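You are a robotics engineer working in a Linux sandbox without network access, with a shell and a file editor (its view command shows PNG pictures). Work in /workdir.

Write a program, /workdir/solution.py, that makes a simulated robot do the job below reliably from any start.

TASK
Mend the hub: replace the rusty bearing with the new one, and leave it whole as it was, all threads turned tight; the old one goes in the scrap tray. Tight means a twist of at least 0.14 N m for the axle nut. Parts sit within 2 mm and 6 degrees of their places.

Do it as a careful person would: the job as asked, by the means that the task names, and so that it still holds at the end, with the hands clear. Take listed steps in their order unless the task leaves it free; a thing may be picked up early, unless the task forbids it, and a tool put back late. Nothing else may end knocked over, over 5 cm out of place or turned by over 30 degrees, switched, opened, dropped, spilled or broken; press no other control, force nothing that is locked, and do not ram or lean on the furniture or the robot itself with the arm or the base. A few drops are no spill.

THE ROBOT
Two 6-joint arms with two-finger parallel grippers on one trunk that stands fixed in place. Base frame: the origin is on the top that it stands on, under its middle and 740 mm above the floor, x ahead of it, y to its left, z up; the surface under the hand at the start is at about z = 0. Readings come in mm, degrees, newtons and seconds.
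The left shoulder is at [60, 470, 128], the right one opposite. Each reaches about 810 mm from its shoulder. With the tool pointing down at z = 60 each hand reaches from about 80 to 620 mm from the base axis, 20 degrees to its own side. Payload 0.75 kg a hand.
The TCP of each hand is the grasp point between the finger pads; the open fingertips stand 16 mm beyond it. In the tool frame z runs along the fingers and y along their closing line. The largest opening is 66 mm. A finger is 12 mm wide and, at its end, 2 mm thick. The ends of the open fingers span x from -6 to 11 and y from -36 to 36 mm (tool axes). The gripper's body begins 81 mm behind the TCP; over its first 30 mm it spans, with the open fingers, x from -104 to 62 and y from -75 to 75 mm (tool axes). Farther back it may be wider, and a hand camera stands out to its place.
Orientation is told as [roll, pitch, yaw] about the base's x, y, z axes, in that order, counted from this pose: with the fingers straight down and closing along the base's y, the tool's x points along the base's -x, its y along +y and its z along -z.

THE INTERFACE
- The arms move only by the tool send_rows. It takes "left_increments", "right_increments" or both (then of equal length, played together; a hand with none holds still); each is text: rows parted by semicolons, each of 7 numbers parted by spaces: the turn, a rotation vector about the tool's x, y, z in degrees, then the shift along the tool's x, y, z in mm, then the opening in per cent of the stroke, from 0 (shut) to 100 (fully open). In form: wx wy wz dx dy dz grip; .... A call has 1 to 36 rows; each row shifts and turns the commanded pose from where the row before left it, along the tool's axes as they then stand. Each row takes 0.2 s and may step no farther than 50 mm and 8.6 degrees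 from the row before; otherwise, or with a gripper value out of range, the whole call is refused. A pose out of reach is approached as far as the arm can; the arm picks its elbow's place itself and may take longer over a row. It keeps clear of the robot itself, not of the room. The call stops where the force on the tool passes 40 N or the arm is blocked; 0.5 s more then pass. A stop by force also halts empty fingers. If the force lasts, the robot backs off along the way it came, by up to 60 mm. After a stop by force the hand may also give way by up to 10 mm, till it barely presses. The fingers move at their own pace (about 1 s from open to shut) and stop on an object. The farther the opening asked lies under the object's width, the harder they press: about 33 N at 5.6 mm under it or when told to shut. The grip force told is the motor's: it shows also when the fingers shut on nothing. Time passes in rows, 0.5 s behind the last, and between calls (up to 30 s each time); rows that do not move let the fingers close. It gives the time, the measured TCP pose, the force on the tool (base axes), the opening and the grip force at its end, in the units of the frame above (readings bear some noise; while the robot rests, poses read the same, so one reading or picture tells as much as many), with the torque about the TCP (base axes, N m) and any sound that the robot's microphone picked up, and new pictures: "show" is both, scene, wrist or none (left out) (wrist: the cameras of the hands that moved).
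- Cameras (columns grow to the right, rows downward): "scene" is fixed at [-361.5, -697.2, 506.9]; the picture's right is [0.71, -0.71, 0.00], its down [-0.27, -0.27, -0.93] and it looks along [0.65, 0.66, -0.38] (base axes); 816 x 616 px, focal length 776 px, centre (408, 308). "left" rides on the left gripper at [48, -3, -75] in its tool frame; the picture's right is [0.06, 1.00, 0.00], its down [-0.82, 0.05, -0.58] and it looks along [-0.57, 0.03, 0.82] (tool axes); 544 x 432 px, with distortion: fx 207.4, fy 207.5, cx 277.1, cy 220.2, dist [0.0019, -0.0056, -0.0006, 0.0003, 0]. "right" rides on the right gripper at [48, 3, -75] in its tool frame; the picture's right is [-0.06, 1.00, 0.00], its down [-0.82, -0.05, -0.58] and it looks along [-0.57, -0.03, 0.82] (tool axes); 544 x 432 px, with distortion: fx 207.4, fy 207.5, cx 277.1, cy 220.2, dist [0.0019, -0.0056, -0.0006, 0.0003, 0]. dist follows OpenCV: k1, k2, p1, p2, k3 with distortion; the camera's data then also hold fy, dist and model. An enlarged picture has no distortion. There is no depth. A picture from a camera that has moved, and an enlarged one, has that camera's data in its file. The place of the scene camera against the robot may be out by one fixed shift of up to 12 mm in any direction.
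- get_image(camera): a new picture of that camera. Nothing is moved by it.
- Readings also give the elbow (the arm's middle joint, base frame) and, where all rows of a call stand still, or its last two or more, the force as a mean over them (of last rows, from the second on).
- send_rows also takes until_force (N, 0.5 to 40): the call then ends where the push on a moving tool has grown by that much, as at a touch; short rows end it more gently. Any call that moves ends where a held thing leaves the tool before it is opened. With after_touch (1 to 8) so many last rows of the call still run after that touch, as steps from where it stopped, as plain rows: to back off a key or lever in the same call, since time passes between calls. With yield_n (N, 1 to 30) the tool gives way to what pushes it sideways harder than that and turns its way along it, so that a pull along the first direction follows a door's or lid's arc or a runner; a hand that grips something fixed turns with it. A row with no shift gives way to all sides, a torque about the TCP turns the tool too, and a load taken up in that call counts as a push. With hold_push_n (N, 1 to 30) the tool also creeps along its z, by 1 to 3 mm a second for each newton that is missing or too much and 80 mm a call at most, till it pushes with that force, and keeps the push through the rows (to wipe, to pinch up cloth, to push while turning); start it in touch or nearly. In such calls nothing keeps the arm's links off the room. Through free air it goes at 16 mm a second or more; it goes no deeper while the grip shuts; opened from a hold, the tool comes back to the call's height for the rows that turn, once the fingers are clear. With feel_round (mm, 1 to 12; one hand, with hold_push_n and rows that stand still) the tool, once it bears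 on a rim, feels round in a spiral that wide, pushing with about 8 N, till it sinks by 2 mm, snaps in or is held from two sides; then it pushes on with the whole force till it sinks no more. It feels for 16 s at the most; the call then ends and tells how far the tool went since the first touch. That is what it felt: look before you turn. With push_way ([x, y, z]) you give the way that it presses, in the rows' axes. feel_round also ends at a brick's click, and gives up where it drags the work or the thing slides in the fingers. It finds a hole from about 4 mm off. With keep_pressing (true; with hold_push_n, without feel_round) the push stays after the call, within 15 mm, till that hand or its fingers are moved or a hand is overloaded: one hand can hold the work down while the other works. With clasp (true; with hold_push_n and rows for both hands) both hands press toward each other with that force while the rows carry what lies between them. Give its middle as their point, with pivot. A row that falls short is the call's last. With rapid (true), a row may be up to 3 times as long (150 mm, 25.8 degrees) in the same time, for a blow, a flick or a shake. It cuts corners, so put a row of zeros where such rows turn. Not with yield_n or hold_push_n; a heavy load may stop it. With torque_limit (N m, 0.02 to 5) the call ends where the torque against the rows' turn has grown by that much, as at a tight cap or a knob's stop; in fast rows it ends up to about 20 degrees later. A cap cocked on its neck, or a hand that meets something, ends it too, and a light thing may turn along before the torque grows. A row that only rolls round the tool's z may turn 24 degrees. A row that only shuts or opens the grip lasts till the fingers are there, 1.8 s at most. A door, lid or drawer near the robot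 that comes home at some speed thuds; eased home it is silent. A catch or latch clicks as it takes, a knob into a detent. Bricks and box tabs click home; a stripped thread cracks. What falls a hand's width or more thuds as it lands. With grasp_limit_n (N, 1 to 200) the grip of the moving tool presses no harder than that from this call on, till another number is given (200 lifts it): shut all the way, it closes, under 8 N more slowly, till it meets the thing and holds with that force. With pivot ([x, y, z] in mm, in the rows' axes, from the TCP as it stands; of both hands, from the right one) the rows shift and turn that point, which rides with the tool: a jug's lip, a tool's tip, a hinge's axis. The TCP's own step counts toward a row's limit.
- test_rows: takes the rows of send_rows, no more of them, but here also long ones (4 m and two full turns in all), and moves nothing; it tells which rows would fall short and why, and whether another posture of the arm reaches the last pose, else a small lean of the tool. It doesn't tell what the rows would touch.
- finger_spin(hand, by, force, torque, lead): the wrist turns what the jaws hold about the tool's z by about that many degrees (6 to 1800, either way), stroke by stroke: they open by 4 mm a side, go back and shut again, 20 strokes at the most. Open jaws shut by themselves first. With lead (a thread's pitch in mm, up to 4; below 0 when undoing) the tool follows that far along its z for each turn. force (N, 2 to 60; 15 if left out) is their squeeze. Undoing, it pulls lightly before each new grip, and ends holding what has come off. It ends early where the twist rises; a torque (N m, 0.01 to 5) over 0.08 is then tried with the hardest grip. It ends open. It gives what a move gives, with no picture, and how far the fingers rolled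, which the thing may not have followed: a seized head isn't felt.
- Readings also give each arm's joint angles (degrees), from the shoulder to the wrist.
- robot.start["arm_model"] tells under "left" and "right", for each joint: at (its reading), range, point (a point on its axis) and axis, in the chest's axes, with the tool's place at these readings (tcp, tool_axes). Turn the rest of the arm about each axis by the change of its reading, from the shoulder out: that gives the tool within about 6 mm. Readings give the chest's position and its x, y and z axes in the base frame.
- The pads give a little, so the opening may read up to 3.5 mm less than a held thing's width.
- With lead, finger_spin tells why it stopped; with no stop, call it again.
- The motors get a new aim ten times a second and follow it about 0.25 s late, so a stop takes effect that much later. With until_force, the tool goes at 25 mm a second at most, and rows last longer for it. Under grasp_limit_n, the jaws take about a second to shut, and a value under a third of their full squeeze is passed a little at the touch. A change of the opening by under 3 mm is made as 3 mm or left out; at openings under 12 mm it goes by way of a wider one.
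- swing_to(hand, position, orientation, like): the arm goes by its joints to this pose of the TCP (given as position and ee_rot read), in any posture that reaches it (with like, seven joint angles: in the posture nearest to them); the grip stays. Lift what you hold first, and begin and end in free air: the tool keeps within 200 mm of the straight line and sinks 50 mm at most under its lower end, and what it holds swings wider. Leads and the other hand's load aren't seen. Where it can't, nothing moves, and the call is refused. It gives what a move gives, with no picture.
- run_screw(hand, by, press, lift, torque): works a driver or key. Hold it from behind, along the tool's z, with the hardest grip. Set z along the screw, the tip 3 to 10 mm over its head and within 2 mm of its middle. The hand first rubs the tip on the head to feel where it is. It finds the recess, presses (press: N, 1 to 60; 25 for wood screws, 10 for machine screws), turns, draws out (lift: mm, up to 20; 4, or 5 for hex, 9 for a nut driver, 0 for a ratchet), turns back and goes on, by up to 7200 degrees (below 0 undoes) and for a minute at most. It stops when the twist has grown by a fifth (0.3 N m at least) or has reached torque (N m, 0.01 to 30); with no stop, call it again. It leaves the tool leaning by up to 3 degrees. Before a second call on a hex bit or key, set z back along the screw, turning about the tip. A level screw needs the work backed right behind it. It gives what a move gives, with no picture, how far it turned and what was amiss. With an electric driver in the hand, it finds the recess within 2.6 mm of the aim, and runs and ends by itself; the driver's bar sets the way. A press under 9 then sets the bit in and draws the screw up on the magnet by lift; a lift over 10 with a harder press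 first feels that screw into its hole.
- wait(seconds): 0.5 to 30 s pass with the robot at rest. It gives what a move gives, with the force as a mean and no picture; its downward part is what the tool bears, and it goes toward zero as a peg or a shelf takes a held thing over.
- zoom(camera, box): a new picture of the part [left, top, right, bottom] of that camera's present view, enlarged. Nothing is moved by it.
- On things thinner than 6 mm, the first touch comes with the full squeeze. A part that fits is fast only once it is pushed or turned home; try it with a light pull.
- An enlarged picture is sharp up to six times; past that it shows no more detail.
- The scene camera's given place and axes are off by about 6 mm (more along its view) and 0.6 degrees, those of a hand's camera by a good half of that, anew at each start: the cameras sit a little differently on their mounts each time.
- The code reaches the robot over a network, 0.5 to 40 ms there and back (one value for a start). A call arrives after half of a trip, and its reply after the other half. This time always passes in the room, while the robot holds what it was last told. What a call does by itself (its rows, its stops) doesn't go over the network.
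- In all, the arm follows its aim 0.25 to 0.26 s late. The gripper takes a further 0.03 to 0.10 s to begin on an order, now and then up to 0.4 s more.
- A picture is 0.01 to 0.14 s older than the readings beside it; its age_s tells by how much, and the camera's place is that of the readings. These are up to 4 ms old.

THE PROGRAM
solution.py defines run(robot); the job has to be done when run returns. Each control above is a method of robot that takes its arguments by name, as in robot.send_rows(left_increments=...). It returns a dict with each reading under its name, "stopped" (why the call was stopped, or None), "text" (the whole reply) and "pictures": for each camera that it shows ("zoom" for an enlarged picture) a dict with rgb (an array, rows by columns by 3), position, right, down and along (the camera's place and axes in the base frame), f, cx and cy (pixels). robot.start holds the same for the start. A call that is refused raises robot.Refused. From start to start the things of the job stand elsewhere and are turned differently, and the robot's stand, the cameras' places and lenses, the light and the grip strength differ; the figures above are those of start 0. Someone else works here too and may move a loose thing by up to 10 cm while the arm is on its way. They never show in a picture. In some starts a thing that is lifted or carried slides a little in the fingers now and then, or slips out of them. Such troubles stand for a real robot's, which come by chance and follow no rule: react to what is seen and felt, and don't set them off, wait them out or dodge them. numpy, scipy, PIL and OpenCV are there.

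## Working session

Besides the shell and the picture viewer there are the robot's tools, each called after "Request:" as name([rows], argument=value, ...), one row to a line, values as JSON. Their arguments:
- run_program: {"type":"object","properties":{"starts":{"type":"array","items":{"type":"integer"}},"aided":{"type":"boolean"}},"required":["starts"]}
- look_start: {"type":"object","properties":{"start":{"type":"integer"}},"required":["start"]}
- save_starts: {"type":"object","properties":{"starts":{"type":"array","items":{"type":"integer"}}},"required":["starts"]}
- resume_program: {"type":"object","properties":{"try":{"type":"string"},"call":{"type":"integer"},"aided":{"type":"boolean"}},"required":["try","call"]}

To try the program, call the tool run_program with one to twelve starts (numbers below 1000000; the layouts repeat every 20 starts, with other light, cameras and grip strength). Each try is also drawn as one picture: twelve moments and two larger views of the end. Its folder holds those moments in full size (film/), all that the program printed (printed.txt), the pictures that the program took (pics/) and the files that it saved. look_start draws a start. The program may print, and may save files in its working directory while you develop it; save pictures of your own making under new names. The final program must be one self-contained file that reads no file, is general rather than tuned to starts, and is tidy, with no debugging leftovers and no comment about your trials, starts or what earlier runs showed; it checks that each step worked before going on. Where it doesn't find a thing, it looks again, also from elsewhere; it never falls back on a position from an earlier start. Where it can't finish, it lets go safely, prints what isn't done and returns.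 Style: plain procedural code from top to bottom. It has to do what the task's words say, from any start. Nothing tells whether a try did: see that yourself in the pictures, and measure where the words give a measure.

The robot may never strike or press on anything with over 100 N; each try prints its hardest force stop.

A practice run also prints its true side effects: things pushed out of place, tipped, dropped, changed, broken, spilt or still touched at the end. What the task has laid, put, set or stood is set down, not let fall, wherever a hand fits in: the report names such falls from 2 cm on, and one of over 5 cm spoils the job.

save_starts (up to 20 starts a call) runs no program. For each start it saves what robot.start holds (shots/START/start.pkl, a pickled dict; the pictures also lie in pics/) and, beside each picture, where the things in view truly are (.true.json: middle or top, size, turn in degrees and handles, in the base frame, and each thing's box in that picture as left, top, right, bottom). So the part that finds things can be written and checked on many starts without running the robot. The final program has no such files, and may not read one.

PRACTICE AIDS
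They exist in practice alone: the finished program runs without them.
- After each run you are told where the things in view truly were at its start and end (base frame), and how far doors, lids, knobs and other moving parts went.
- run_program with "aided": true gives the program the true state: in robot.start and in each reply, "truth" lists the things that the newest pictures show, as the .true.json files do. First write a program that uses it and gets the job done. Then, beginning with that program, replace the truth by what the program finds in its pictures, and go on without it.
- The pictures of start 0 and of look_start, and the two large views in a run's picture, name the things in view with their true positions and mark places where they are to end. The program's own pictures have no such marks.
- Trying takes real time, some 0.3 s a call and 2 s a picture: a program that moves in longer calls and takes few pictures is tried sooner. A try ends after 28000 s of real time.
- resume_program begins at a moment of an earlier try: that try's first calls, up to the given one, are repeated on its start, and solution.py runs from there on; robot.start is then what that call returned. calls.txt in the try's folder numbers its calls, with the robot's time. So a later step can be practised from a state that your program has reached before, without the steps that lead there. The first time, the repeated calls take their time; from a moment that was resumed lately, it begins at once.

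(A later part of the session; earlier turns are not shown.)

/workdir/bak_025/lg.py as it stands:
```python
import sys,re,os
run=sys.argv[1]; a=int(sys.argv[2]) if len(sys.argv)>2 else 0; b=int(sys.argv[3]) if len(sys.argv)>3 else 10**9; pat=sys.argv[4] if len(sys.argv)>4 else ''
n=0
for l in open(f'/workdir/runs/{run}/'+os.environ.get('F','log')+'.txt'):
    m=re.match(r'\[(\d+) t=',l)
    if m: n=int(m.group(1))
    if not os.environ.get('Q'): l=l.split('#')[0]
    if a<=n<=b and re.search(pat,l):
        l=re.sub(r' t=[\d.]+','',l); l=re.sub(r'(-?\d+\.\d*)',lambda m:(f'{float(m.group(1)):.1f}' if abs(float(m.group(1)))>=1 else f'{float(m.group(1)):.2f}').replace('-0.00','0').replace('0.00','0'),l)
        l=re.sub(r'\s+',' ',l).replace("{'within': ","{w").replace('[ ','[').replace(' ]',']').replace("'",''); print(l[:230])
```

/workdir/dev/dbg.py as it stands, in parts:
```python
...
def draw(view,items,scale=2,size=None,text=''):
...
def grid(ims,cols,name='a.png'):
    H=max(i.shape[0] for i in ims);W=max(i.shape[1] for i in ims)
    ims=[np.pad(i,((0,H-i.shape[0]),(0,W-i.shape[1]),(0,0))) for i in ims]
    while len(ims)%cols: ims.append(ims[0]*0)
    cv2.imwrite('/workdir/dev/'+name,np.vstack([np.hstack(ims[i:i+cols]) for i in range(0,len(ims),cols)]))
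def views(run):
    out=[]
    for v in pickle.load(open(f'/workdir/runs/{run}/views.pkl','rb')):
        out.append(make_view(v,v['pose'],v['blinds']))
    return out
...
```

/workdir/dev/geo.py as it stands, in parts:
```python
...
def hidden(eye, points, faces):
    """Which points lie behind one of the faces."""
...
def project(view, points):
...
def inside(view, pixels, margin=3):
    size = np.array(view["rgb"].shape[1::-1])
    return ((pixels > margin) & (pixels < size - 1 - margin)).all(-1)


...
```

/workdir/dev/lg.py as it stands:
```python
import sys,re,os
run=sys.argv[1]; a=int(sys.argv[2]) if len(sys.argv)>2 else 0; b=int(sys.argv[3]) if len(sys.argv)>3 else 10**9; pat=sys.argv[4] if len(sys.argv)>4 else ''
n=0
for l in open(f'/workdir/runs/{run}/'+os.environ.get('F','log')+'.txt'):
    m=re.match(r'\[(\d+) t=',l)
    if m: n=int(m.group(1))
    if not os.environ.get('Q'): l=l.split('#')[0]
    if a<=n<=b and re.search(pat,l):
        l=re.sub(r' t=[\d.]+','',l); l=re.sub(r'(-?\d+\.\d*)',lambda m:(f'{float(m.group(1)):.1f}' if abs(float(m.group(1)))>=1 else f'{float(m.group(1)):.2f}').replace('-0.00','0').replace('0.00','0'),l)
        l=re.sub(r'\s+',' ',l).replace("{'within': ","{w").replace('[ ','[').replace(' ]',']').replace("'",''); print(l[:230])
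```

Request:
run_program(starts=[340,342,345,347,350,353,355,356], aided=true)

```text
start 340: the program ran to its end; ended at 741 s after 668 calls; force stops 1, the hardest at 41 N; side effects: none; picture: runs/031_start340/film.png
truly, at the start (base frame, mm): new bearing middle [134.0, -224.0, 8.0], turned 44.0 degrees; trailer hub middle [175.0, -100.0, 67.0], turned -90.0 degrees; dust cap middle [175.0, -100.0, 100.0], turned -90.0 degrees; scrap tray top [205.0, 130.0, 4.0], turned -90.0 degrees; leaflet middle [533.0, -214.0, 133.0], turned -90.0 degrees; fuse holder middle [270.0, 645.0, 10.0], turned -90.0 degrees; pushrod middle [280.0, -640.0, 42.0], turned -90.0 degrees; pushrod middle [280.0, -680.0, 42.0], turned -90.0 degrees
truly, at the end (base frame, mm): new bearing middle [134.0, -224.0, 8.0], turned 44.0 degrees; trailer hub middle [175.0, -99.0, 67.0], turned -166.0 degrees; small bearing middle [175.0, -100.0, 87.0], turned -92.0 degrees; thrust washer middle [175.0, -99.0, 97.0], turned -93.0 degrees; axle nut middle [139.0, -127.0, 69.0], turned -160.0 degrees; dust cap middle [313.0, -133.0, 19.0], turned 39.0 degrees; scrap tray top [205.0, 130.0, 4.0], turned -90.0 degrees; scrap tray middle [205.0, 130.0, 14.0], turned -90.0 degrees; fuse holder middle [270.0, 645.0, 10.0], turned -90.0 degrees; leaflet middle [533.0, -214.0, 133.0], turned -90.0 degrees
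[77] dust cap: INJECTED slip at [ 244. -124.  148.] /dust  324 -130 25 t171 y-73
[127] dust cap: it had toppled /dust  294 -369 28 t91 y-9
[178] dust cap: it had toppled /dust  294 -397 19 t0 y113
[320] axle nut: INJECTED slip at [ 193. -156.  144.] /axle  189 -147 69 t0 y-108
[338] axle nut: something is in the way of the fingers /axle  183 -147 68 t1 y-114
[358] axle nut: something is in the way of the fingers /axle  178 -149 68 t0 y-113
[386] axle nut: the fingers did not get hold of it /axle  176 -148 69 t0 y-110
[418] axle nut: the fingers did not get hold of it /axle  172 -148 68 t1 y-112
[452] axle nut: the arm did not get through (stopped in row 3 (right hand): the force on the tool passed its limit at 41 N (the readings are from after the stop); the commanded pose is now the measured one) /axle  160 -146 68 t0 y-123
[482] axle nut: the fingers did not get hold of it /axle  156 -144 69 t0 y-127
[508] axle nut: the fingers did not get hold of it /axle  153 -142 68 t0 y-132
[533] axle nut: the fingers did not get hold of it /axle  150 -140 69 t0 y-136
[561] axle nut: the fingers did not get hold of it /axle  147 -137 69 t0 y-140
[586] axle nut: the fingers did not get hold of it /axle  144 -135 69 t0 y-145
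[608] axle nut: the fingers did not get hold of it /axle  142 -132 69 t0 y-150
[636] axle nut: the fingers did not get hold of it /axle  140 -129 69 t0 y-155
[664] axle nut: the fingers did not get hold of it /axle  138 -127 69 t0 y-160
[668] Stopped: the axle nut would not go as it should. Not done: take off the axle nut, take off the washer, take off the outer bearing, take off the hub, take off the rusty bearing, put on the new bearing, put on the hub, put on the outer bearing, put on the washer, put on the axle nut, put on the dust cap. /axle  139 -127 69 t0 y-160

start 342: the program ran to its end; ended at 1125 s after 1035 calls; force stops 0; side effects: none; picture: runs/031_start342/film.png
truly, at the start (base frame, mm): new bearing middle [140.0, -231.0, 8.0], turned -54.0 degrees; trailer hub middle [175.0, -100.0, 67.0], turned -90.0 degrees; dust cap middle [175.0, -100.0, 100.0], turned -90.0 degrees; scrap tray top [205.0, 130.0, 4.0], turned -90.0 degrees; leaflet middle [473.0, -102.0, 133.0], turned -96.0 degrees; fuse holder middle [270.0, 645.0, 10.0], turned -90.0 degrees; pushrod middle [280.0, -640.0, 42.0], turned -90.0 degrees
truly, at the end (base frame, mm): new bearing middle [140.0, -231.0, 8.0], turned -54.0 degrees; trailer hub middle [175.0, -100.0, 67.0], turned -87.0 degrees; small bearing middle [196.0, -21.0, 14.0], turned -35.0 degrees; thrust washer middle [-13.0, -218.0, 2.0], turned 33.0 degrees; axle nut middle [64.0, -250.0, 7.0], turned 180.0 degrees; dust cap middle [44.0, -158.0, 19.0], turned 145.0 degrees; rusty bearing middle [175.0, -100.0, 50.0], turned -90.0 degrees; scrap tray top [205.0, 130.0, 4.0], turned -90.0 degrees; scrap tray middle [205.0, 130.0, 14.0], turned -90.0 degrees; leaflet middle [473.0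, -102.0, 133.0], turned -96.0 degrees; fuse holder middle [270.0, 645.0, 10.0], turned -90.0 degrees
[75] dust cap: INJECTED slip at [ 217. -205.  125.] /dust  268 -296 19 t180 y-72
[110] dust cap: it is not seen in the fingers /dust  18 -233 39 t148 y161
[165] dust cap: it had toppled /dust  14 -222 28 t91 y69
[221] dust cap: it had toppled /dust  18 -283 19 t0 y-5
[362] axle nut: INJECTED slip at [ 122. -169.  143.] /axle  45 -223 14 t90 y92
[412] axle nut: it had toppled /axle  -5 -290 7 t0 y-160
[537] outer bearing: INJECTED slip at [250. -21. 124.] /small 196 -21 14 t157 y-35
[573] outer bearing: it cannot be found /small 196 -21 14 t157 y-35
[607] outer bearing: it cannot be found /small 196 -21 14 t157 y-35
[648] outer bearing: it cannot be found /small 196 -21 14 t157 y-35
[682] outer bearing: it cannot be found /small 196 -21 14 t157 y-35
[723] outer bearing: it cannot be found /small 196 -21 14 t157 y-35
[761] outer bearing: it cannot be found /small 196 -21 14 t157 y-35
[795] outer bearing: it cannot be found /small 196 -21 14 t157 y-35
[835] outer bearing: it cannot be found /small 196 -21 14 t157 y-35
[857] While looking for the outer bearing: the arm did not get through (out of reach) /small 196 -21 14 t157 y-35
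[875] outer bearing: it cannot be found /small 196 -21 14 t157 y-35
[910] outer bearing: it cannot be found /small 196 -21 14 t157 y-35
[950] outer bearing: it cannot be found /small 196 -21 14 t157 y-35
[983] outer bearing: it cannot be found /small 196 -21 14 t157 y-35
[1012] While looking for the outer bearing: the arm did not get through (out of reach) /small 196 -21 14 t157 y-35
[1031] outer bearing: it cannot be found /small 196 -21 14 t157 y-35
[1035] Stopped: the outer bearing would not go as it should. Not done: take off the outer bearing, take off the hub, take off the rusty bearing, put on the new bearing, put on the hub, put on the outer bearing, put on the washer, put on the axle nut, put on the dust cap. /small 196 -21 14 t157 y-35

start 345: the program ran to its end; ended at 584 s after 521 calls; force stops 12, the hardest at 61 N; side effects: none; picture: runs/031_start345/film.png
truly, at the start (base frame, mm): new bearing middle [221.0, -214.0, 8.0], turned -7.0 degrees; trailer hub middle [175.0, -100.0, 67.0], turned -90.0 degrees; dust cap middle [175.0, -100.0, 100.0], turned -90.0 degrees; scrap tray top [205.0, 130.0, 4.0], turned -90.0 degrees; leaflet middle [434.0, -36.0, 133.0], turned -100.0 degrees; scrap tray middle [205.0, 130.0, 14.0], turned -90.0 degrees; pushrod middle [280.0, -640.0, 42.0], turned -90.0 degrees; pushrod middle [280.0, -680.0, 42.0], turned -90.0 degrees; pushrod middle [280.0, -720.0, 42.0], turned -90.0 degrees; rocker arm middle [166.0, -670.0, 8.0], turned -90.0 degrees
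truly, at the end (base frame, mm): new bearing middle [221.0, -214.0, 8.0], turned -7.0 degrees; trailer hub middle [176.0, -99.0, 67.0], turned -107.0 degrees; small bearing middle [175.0, -100.0, 89.0], turned -107.0 degrees; thrust washer middle [175.0, -100.0, 98.0], turned -107.0 degrees; axle nut middle [125.0, -184.0, 14.0], turned -98.0 degrees; dust cap middle [68.0, -195.0, 19.0], turned 29.0 degrees; scrap tray top [205.0, 130.0, 4.0], turned -90.0 degrees; fuse holder middle [270.0, 645.0, 10.0], turned -90.0 degrees; leaflet middle [434.0, -36.0, 133.0], turned -100.0 degrees; scrap tray middle [205.0, 130.0, 14.0], turned -90.0 degrees
 the measured one) /axle  125 -184 14 t90 y-98
[355] axle nut: the arm did not get through (stopped in row 1 (right hand): the force on the tool passed its limit at 58 N (the readings are from after the stop); the commanded pose is now the measured one) /axle  125 -184 14 t90 y-98
[375] axle nut: the arm did not get through (stopped in row 1 (right hand): the force on the tool passed its limit at 48 N (the readings are from after the stop); the commanded pose is now the measured one) /axle  125 -184 14 t90 y-98
[395] axle nut: the arm did not get through (stopped in row 1 (right hand): the force on the tool passed its limit at 61 N (the readings are from after the stop); the commanded pose is now the measured one) /axle  125 -184 14 t90 y-98
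[417] axle nut: the arm did not get through (stopped in row 1 (right hand): the force on the tool passed its limit at 48 N (the readings are from after the stop); the commanded pose is now the measured one) /axle  125 -184 14 t90 y-98
[437] axle nut: the arm did not get through (stopped in row 1 (right hand): the force on the tool passed its limit at 48 N (the readings are from after the stop); the commanded pose is now the measured one) /axle  125 -184 14 t90 y-98
[457] axle nut: the arm did not get through (stopped in row 1 (right hand): the force on the tool passed its limit at 59 N (the readings are from after the stop); the commanded pose is now the measured one) /axle  125 -184 14 t90 y-98
[477] axle nut: the arm did not get through (stopped in row 1 (right hand): the force on the tool passed its limit at 48 N (the readings are from after the stop); the commanded pose is now the measured one) /axle  125 -184 14 t90 y-98
[497] axle nut: the arm did not get through (stopped in row 1 (right hand): the force on the tool passed its limit at 48 N (the readings are from after the stop); the commanded pose is now the measured one) /axle  125 -184 14 t90 y-98
[517] axle nut: the arm did not get through (stopped in row 1 (right hand): the force on the tool passed its limit at 48 N (the readings are from after the stop); the commanded pose is now the measured one) /axle  125 -184 14 t90 y-98
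[521] Stopped: the axle nut would not go as it should. Not done: take off the axle nut, take off the washer, take off the outer bearing, take off the hub, take off the rusty bearing, put on the new bearing, put on the hub, put on the outer bearing, put on the washer, put on the axle nut, put on the dust cap. /axle  125 -184 14 t90 y-98

start 347: the program ran to its end; ended at 479 s after 414 calls; force stops 0; side effects: dust cap on the floor; picture: runs/031_start347/film.png
truly, at the start (base frame, mm): new bearing middle [67.0, -114.0, 8.0], turned -28.0 degrees; trailer hub middle [175.0, -200.0, 67.0], turned -90.0 degrees; dust cap middle [175.0, -200.0, 100.0], turned -90.0 degrees; scrap tray top [205.0, 30.0, 4.0], turned -90.0 degrees; fuse holder middle [270.0, 545.0, 10.0], turned -90.0 degrees; leaflet middle [527.0, -296.0, 133.0], turned -100.0 degrees; pushrod middle [280.0, -740.0, 42.0], turned -90.0 degrees; pushrod middle [280.0, -780.0, 42.0], turned -90.0 degrees
truly, at the end (base frame, mm): new bearing middle [67.0, -114.0, 8.0], turned -28.0 degrees; trailer hub middle [175.0, -200.0, 67.0], turned -90.0 degrees; small bearing middle [175.0, -200.0, 87.0], turned -90.0 degrees; thrust washer middle [175.0, -200.0, 96.0], turned -90.0 degrees; axle nut middle [175.0, -200.0, 105.0], turned -90.0 degrees; scrap tray top [205.0, 30.0, 4.0], turned -90.0 degrees; scrap tray middle [205.0, 30.0, 14.0], turned -90.0 degrees; fuse holder middle [270.0, 545.0, 10.0], turned -90.0 degrees
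[71] dust cap: INJECTED slip at [ 123. -207.  147.] /dust  -81 -57 -720 t179 y-91
[104] dust cap: it cannot be found /dust  -81 -56 -721 t180 y-91
[132] dust cap: it cannot be found /dust  -81 -56 -721 t180 y-91
[157] dust cap: it cannot be found /dust  -81 -56 -721 t180 y-91
[181] dust cap: it cannot be found /dust  -81 -56 -721 t180 y-91
[206] dust cap: it cannot be found /dust  -81 -56 -721 t180 y-91
[231] dust cap: it cannot be found /dust  -81 -56 -721 t180 y-91
[255] dust cap: it cannot be found /dust  -81 -56 -721 t180 y-91
[279] dust cap: it cannot be found /dust  -81 -56 -721 t180 y-91
[304] dust cap: it cannot be found /dust  -81 -56 -721 t180 y-91
[332] dust cap: it cannot be found /dust  -81 -56 -721 t180 y-91
[356] dust cap: it cannot be found /dust  -81 -56 -721 t180 y-91
[381] dust cap: it cannot be found /dust  -81 -56 -721 t180 y-91
[410] dust cap: it cannot be found /dust  -81 -56 -721 t180 y-91
[414] Stopped: the dust cap would not go as it should. Not done: take off the dust cap, take off the axle nut, take off the washer, take off the outer bearing, take off the hub, take off the rusty bearing, put on the new bearing, put on the hub, put on the outer bearing, put on the washer, put on the axle nut, put on the dust cap. /dust  -81 -56 -721 t180 y-91

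start 350: the program ran to its end; ended at 910 s after 857 calls; force stops 0; side effects: none; picture: runs/031_start350/film.png
truly, at the start (base frame, mm): new bearing middle [186.0, -289.0, 8.0], turned -83.0 degrees; trailer hub middle [175.0, -100.0, 67.0], turned -90.0 degrees; dust cap middle [175.0, -100.0, 100.0], turned -90.0 degrees; scrap tray top [205.0, 130.0, 4.0], turned -90.0 degrees; pushrod middle [280.0, -640.0, 42.0], turned -90.0 degrees; fuse holder middle [270.0, 645.0, 10.0], turned -90.0 degrees; pushrod middle [280.0, -680.0, 42.0], turned -90.0 degrees; pushrod middle [280.0, -720.0, 42.0], turned -90.0 degrees; pushrod middle [280.0, -760.0, 42.0], turned -90.0 degrees; rocker arm middle [166.0, -670.0, 8.0], turned -90.0 degrees; leaflet middle [515.0, -175.0, 133.0], turned -70.0 degrees; pushrod holder middle [280.0, -740.0, 16.0], turned -90.0 degrees; rocker arm middle [166.0, -725.0, 8.0], turned -90.0 degrees
truly, at the end (base frame, mm): new bearing middle [186.0, -289.0, 8.0], turned -83.0 degrees; trailer hub middle [175.0, -100.0, 67.0], turned -90.0 degrees; small bearing middle [151.0, -151.0, 79.0], turned -122.0 degrees; thrust washer middle [266.0, -281.0, 2.0], turned -33.0 degrees; axle nut middle [123.0, -236.0, 7.0], turned -46.0 degrees; dust cap middle [284.0, -197.0, 19.0], turned -76.0 degrees; rusty bearing middle [175.0, -100.0, 50.0], turned -90.0 degrees; scrap tray top [205.0, 130.0, 4.0], turned -90.0 degrees; scrap tray middle [205.0, 130.0, 14.0], turned -90.0 degrees; fuse holder middle [270.0, 645.0, 10.0], turned -90.0 degrees; leaflet middle [515.0, -175.0, 133.0], turned -70.0 degrees
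[72] dust cap: INJECTED slip at [ 214. -137.  148.] /dust  273 -179 19 t180 y-110
[121] dust cap: it had toppled /dust  290 -351 28 t91 y-1
[169] dust cap: it had toppled /dust  279 -388 19 t0 y-51
[398] outer bearing: INJECTED slip at [ 160. -132.  150.] /small 151 -151 79 t74 y-122
[432] outer bearing: it cannot be found /small 151 -151 79 t74 y-122
[471] outer bearing: it cannot be found /small 151 -151 79 t74 y-122
[506] outer bearing: it cannot be found /small 151 -151 79 t74 y-122
[540] outer bearing: it cannot be found /small 151 -151 79 t74 y-122
[578] outer bearing: it cannot be found /small 151 -151 79 t74 y-122
[613] outer bearing: it cannot be found /small 151 -151 79 t74 y-122
[646] outer bearing: it cannot be found /small 151 -151 79 t74 y-122
[682] outer bearing: it cannot be found /small 151 -151 79 t74 y-122
[715] outer bearing: it cannot be found /small 151 -151 79 t74 y-122
[750] outer bearing: it cannot be found /small 151 -151 79 t74 y-122
[786] outer bearing: it cannot be found /small 151 -151 79 t74 y-122
[819] outer bearing: it cannot be found /small 151 -151 79 t74 y-122
[853] outer bearing: it cannot be found /small 151 -151 79 t74 y-122
[857] Stopped: the outer bearing would not go as it should. Not done: take off the outer bearing, take off the hub, take off the rusty bearing, put on the new bearing, put on the hub, put on the outer bearing, put on the washer, put on the axle nut, put on the dust cap. /small 151 -151 79 t74 y-122

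start 353: the program ran to its end; ended at 1122 s after 1001 calls; force stops 0; side effects: none; picture: runs/031_start353/film.png
truly, at the start (base frame, mm): new bearing middle [204.0, -242.0, 8.0], turned 25.0 degrees; trailer hub middle [175.0, -100.0, 67.0], turned -90.0 degrees; dust cap middle [175.0, -100.0, 100.0], turned -90.0 degrees; scrap tray top [205.0, 130.0, 4.0], turned -90.0 degrees; fuse holder middle [270.0, 645.0, 10.0], turned -90.0 degrees; leaflet middle [428.0, -9.0, 133.0], turned -81.0 degrees; pushrod middle [280.0, -640.0, 42.0], turned -90.0 degrees
truly, at the end (base frame, mm): 
[270] outer bearing: INJECTED slip at [ 113. -170.  139.] /small 119 -177 120 t0 y-43
[321] outer bearing: it had toppled /small -6 -216 8 t0 y-33
[595] hub: INJECTED slip at [ 122. -109.  162.] /trail 10 -169 37 t162 y-79
[625] hub: it cannot be found /trail 10 -169 37 t162 y-79
[653] hub: it cannot be found /trail 10 -169 37 t162 y-79
[684] hub: it cannot be found /trail 10 -169 37 t162 y-79
[716] hub: it cannot be found /trail 10 -169 37 t162 y-79
[748] hub: it cannot be found /trail 10 -169 37 t162 y-79
[783] hub: it cannot be found /trail 10 -169 37 t162 y-79
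[813] hub: it cannot be found /trail 10 -169 37 t162 y-79
[844] hub: it cannot be found /trail 10 -169 37 t162 y-79
[875] hub: it cannot be found /trail 10 -169 37 t162 y-79
[906] hub: it cannot be found /trail 10 -169 37 t162 y-79
[937] hub: it cannot be found /trail 10 -169 37 t162 y-79
[969] hub: it cannot be found /trail 10 -169 37 t162 y-79
[997] hub: it cannot be found /trail 10 -169 37 t162 y-79
[1001] Stopped: the hub would not go as it should. Not done: put on the hub, put on the outer bearing, put on the washer, put on the axle nut, put on the dust cap. /trail 10 -169 37 t162 y-79

start 355: the program ran to its end; ended at 485 s after 439 calls; force stops 0; side effects: none; picture: runs/031_start355/film.png
truly, at the start (base frame, mm): new bearing middle [225.0, -296.0, 8.0], turned -104.0 degrees; trailer hub middle [175.0, -150.0, 67.0], turned -90.0 degrees; dust cap middle [175.0, -150.0, 100.0], turned -90.0 degrees; scrap tray top [205.0, 80.0, 4.0], turned -90.0 degrees; fuse holder middle [270.0, 595.0, 10.0], turned -90.0 degrees; pushrod middle [280.0, -690.0, 42.0], turned -90.0 degrees; pushrod middle [280.0, -730.0, 42.0], turned -90.0 degrees; pushrod middle [280.0, -770.0, 42.0], turned -90.0 degrees; rocker arm middle [166.0, -720.0, 8.0], turned -90.0 degrees; pushrod middle [280.0, -810.0, 42.0], turned -90.0 degrees; pushrod holder middle [280.0, -790.0, 16.0], turned -90.0 degrees
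truly, at the end (base frame, mm): trailer hub middle [175.0, -151.0, 67.0], turned -90.0 degrees; small bearing middle [175.0, -150.0, 87.0], turned -90.0 degrees; thrust washer middle [175.0, -150.0, 96.0], turned -90.0 degrees; axle nut middle [175.0, -150.0, 105.0], turned -90.0 degrees; scrap tray top [205.0, 80.0, 4.0], turned -90.0 degrees; scrap tray middle [205.0, 80.0, 14.0], turned -90.0 degrees; fuse holder middle [270.0, 595.0, 10.0], turned -90.0 degrees; leaflet middle [543.0, -41.0, 133.0], turned -99.0 degrees
[71] dust cap: INJECTED slip at [ 240. -188.  148.] /dust  533 -277 28 t91 y-87
[104] dust cap: it cannot be found /dust  533 -277 28 t91 y-87
[129] dust cap: it cannot be found /dust  533 -277 28 t91 y-87
[158] dust cap: it cannot be found /dust  533 -277 28 t91 y-87
[185] dust cap: it cannot be found /dust  533 -277 28 t91 y-87
[210] dust cap: it cannot be found /dust  533 -277 28 t91 y-87
[237] dust cap: it cannot be found /dust  533 -277 28 t91 y-87
[263] dust cap: it cannot be found /dust  533 -277 28 t91 y-87
[289] dust cap: it cannot be found /dust  533 -277 28 t91 y-87
[314] dust cap: it cannot be found /dust  533 -277 28 t91 y-87
[345] dust cap: it cannot be found /dust  533 -277 28 t91 y-87
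[375] dust cap: it cannot be found /dust  533 -277 28 t91 y-87
[400] dust cap: it cannot be found /dust  533 -277 28 t91 y-87
[435] dust cap: it cannot be found /dust  533 -277 28 t91 y-87
[439] Stopped: the dust cap would not go as it should. Not done: take off the dust cap, take off the axle nut, take off the washer, take off the outer bearing, take off the hub, take off the rusty bearing, put on the new bearing, put on the hub, put on the outer bearing, put on the washer, put on the axle nut, put on the dust cap. /dust  533 -277 28 t91 y-87

start 356: the program ran to its end; ended at 1089 s after 992 calls; force stops 0; side effects: none; picture: runs/031_start356/film.png
truly, at the start (base frame, mm): new bearing middle [148.0, -237.0, 8.0], turned -134.0 degrees; trailer hub middle [175.0, -100.0, 67.0], turned -90.0 degrees; dust cap middle [175.0, -100.0, 100.0], turned -90.0 degrees; scrap tray top [205.0, 130.0, 4.0], turned -90.0 degrees; fuse holder middle [270.0, 645.0, 10.0], turned -90.0 degrees; pushrod middle [280.0, -640.0, 42.0], turned -90.0 degrees; leaflet middle [557.0, -70.0, 133.0], turned -84.0 degrees; pushrod middle [280.0, -680.0, 42.0], turned -90.0 degrees
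truly, at the end (base frame, mm): new bearing middle [148.0, -237.0, 8.0], turned -134.0 degrees; trailer hub middle [227.0, -99.0, 62.0], turned -94.0 degrees; small bearing middle [207.0, -287.0, 8.0], turned 124.0 degrees; thrust washer middle [70.0, -229.0, 2.0], turned -117.0 degrees; axle nut middle [242.0, -228.0, 7.0], turned -160.0 degrees; dust cap middle [44.0, -151.0, 19.0], turned 17.0 degrees; rusty bearing middle [175.0, -100.0, 50.0], turned -90.0 degrees; scrap tray top [205.0, 130.0, 4.0], turned -90.0 degrees; scrap tray middle [205.0, 130.0, 14.0], turned -90.0 degrees; fuse holder middle [270.0, 645.0, 10.0], turned -90.0 degrees; leaflet middle [557.0, -70.0, 133.0], turned -84.0 degrees
[232] washer: INJECTED slip at [ 100. -212.  104.] /thrus 84 -211 2 t0 y156
[264] washer: it is not seen in the fingers /thrus 69 -232 44 t1 y41
[426] hub: INJECTED slip at [ 239. -112.  158.] /trail 227 -99 62 t58 y-94
[469] hub: it cannot be found /trail 227 -99 62 t58 y-94
[512] hub: it cannot be found /trail 227 -99 62 t58 y-94
[557] hub: it cannot be found /trail 227 -99 62 t58 y-94
[598] hub: it cannot be found /trail 227 -99 62 t58 y-94
[645] hub: it cannot be found /trail 227 -99 62 t58 y-94
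[687] hub: it cannot be found /trail 227 -99 62 t58 y-94
[728] hub: it cannot be found /trail 227 -99 62 t58 y-94
[773] hub: it cannot be found /trail 227 -99 62 t58 y-94
[815] hub: it cannot be found /trail 227 -99 62 t58 y-94
[860] hub: it cannot be found /trail 227 -99 62 t58 y-94
[902] hub: it cannot be found /trail 227 -99 62 t58 y-94
[945] hub: it cannot be found /trail 227 -99 62 t58 y-94
[988] hub: it cannot be found /trail 227 -99 62 t58 y-94
[992] Stopped: the hub would not go as it should. Not done: take off the hub, take off the rusty bearing, put on the new bearing, put on the hub, put on the outer bearing, put on the washer, put on the axle nut, put on the dust cap. /trail 227 -99 62 t58 y-94
```

```bash
cd /workdir/dev && cat > v22.py <<'E'
from dbg import *
from job import *
ims=[]
for run,n,key in (('031_start340',330,'axle nut'),('031_start342',545,'small bearing'),('031_start345',330,'axle nut'),('031_start350',405,'small bearing'),('031_start353',600,'trailer hub'),('031_start356',430,'trailer hub')):
    A=[v for v in views(run) if n<v['call']<n+60 and key in v['truth']]
    c=np.array(A[-1]['truth'][key]['centre'],float)
    A=[v for v in A if inside(v,project(v,c)[None],60)[0] and not hidden(v['pose'][:3,3],c[None],v['blinds'])[0]]
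    v=max(A,key=lambda v:min(v['f']/np.linalg.norm(v['pose'][:3,3]-c),3.0 if 'hub' not in key else 1.5))
    ims.append(draw(v,[],0.9,text=run+' '+str(v['call'])))
grid(ims,3)
E
python v22.py; python lg.py 031_start340 320 400 'PRINT|seek|measure|choose|creep|set_grip|move' | cut -c1-190 | head -40
```

```text
[320] set_grip (0) -> None | tool [193.3 -156.8 144.8 0.35 -0.31 155.9] gap 0 F [2.2, 8.8, 1.8] 
[320] PRINT axle nut: INJECTED slip at [193.0 -156.0 144.0] /axle 189 -147 69 t0 y-108 
[322] move ([192.8 -157.4 155.0 0.43 -0.13 155.9]) {w8} -> 0 | tool [191.7 -158.2 157.4 0.61 -0.31 155.9] gap 0 F [0.80, 0, -5.3] 
[323] set_grip (66) -> None | tool [191.7 -158.5 158.9 0.55 -0.18 156.0] gap 66.1 F [-0.90, -0.60, -5.9] 
[324] move ([182.6 -107.7 170.0 0 0 -108.7], 6) -> 0 | tool [181.9 -107.5 169.6 0.14 0.09 -108.9] gap 66.1 F [-2.0, -9.9, -3.1] 
[325] seek_on_spindle (axle nut) -> False 
[326] move ([193.7 -156.0 190.0 0 0 -113.1], 6) -> 0 | tool [194.5 -154.8 191.4 -0.04 -0.29 -112.6] gap 66.1 F [3.5, 9.8, 2.2] 
[327] seek_on_stand (axle nut) -> True 
[328] move ([264.0 -227.0 190.0 0 0 -130.0], 6) -> 0 | tool [260.5 -225.6 193.2 0.05 -0.51 -129.8] gap 66.1 F [4.0, 6.3, 2.0] 
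[330] choose_grip (axle nut) -> (100.9, 0, 39.4) 
[331] move ([194.5 -155.7 155.0 0 0 -79.1]) {w6} -> 0 | tool [197.2 -157.1 154.0 0.40 0.35 -79.8] gap 66.1 F [-2.9, -7.7, -2.5] 
[332] move ([194.5 -155.7 115.7 0 0 -79.1], 2.0) -> 0 | tool [193.7 -156.5 116.3 -0.26 0.01 -78.6] gap 66.1 F [1.6, 0.40, 3.8] 
[333] measure (axle nut, 8) -> True 
[334] move ([193.9 -155.1 103.2 0 0 -79.5]) {w1.5} -> 0 | tool [194.3 -154.8 103.5 0.35 0.10 -79.8] gap 66.1 F [0.40, 2.1, 4.2] 
[335] set_grip (39.4) -> None | tool [196.9 -156.3 101.7 0.48 0.01 -80.4] gap 39.1 F [0.90, 2.3, 3.3] 
[338] creep ([193.9 -155.1 84.4 0 0 -79.5]) {stride: 6, give: 5, free: 3} -> False | tool [196.9 -156.5 92.5 -0.56 -0.61 -79.8] gap 39.2 F [2.0, -3.1, 23.0] 
[338] PRINT axle nut: something is in the way of the fingers /axle 183 -147 68 t1 y-114 
[340] set_grip (51.2) -> None | tool [196.4 -156.0 92.8 -0.50 -1.0 -79.8] gap 51.3 F [2.5, 5.7, 4.1] 
[341] move ([196.4 -156.0 155.0 -0.50 -1.0 -79.8]) {w8} -> 0 | tool [196.2 -155.9 152.1 -0.38 -0.64 -79.9] gap 51.3 F [-0.10, 0.30, -5.9] 
[342] set_grip (66) -> None | tool [195.4 -155.4 153.2 -0.07 -0.68 -79.9] gap 66.1 F [0.70, 2.0, -4.6] 
[343] move ([182.6 -107.7 170.0 0 0 -108.7], 6) -> 0 | tool [180.6 -107.7 168.0 0.13 0.04 -108.2] gap 66.1 F [-3.0, -9.5, -3.5] 
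[344] seek_on_spindle (axle nut) -> False 
[345] move ([193.9 -155.1 190.0 0 0 -113.0], 6) -> 0 | tool [192.6 -154.0 189.0 0.05 -0.31 -113.1] gap 66.1 F [2.7, 10.0, 1.5] 
[346] seek_on_stand (axle nut) -> True 
[347] move ([264.0 -227.0 190.0 0 0 -130.0], 6) -> 0 | tool [263.6 -226.3 193.5 0.11 -0.43 -130.3] gap 66.1 F [5.9, 7.8, 3.2] 
[349] choose_grip (axle nut) -> (-83.2, -32, 39.4) 
[351] move ([186.0 -163.8 155.0 3.6 -30.1 96.8]) {w6} -> 0 | tool [186.9 -163.1 155.7 3.2 -29.8 96.5] gap 66.1 F [5.6, 6.8, 2.3] 
[353] move ([186.0 -163.8 114.1 3.6 -30.1 96.8], 2.0) -> 1 | tool [186.3 -162.5 113.8 3.7 -29.8 96.5] gap 66.1 F [-3.6, -6.8, -1.3] 
[354] measure (axle nut, 8) -> True 
[356] move ([185.7 -164.7 101.8 3.8 -30.1 97.2]) {w1.5} -> 1 | tool [186.0 -165.2 100.8 3.6 -30.1 96.9] gap 66.1 F [0.80, -2.0, 1.5] 
[357] set_grip (39.4) -> None | tool [190.7 -167.0 100.2 2.8 -30.0 96.4] gap 39.4 F [3.9, -1.3, 1.9] 
[358] creep ([185.7 -164.7 85.7 3.8 -30.1 97.2]) {stride: 6, give: 5, free: 3} -> False | tool [193.6 -165.1 99.9 2.4 -30.5 96.5] gap 39.1 F [2.2, -2.4, 9.9] 
[358] PRINT axle nut: something is in the way of the fingers /axle 178 -149 68 t0 y-113 
[360] set_grip (51.1) -> None | tool [193.4 -164.7 100.3 2.4 -30.6 96.5] gap 50.9 F [-1.0, -0.10, 0.60] 
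[361] move ([193.4 -164.7 155.0 2.4 -30.6 96.5]) {w8} -> 0 | tool [193.1 -163.9 154.7 2.5 -30.5 97.0] gap 50.9 F [0.50, -0.30, -6.5] 
[362] set_grip (66) -> None | tool [192.8 -163.4 155.6 2.5 -30.7 96.9] gap 66.1 F [1.9, 1.4, -3.9] 
[364] move ([182.6 -107.7 170.0 0 0 -108.7], 6) -> 0 | tool [178.9 -107.2 167.4 0.87 0.33 -108.1] gap 66.1 F [-0.90, -9.4, -3.2] 
[365] seek_on_spindle (axle nut) -> False 
[366] move ([184.8 -157.3 190.0 0 0 -111.8], 6) -> 0 | tool [184.3 -156.2 189.0 0.25 0.41 -111.5] gap 66.1 F [2.6, 8.4, 2.5] 
[367] seek_on_stand (axle nut) -> True 
```

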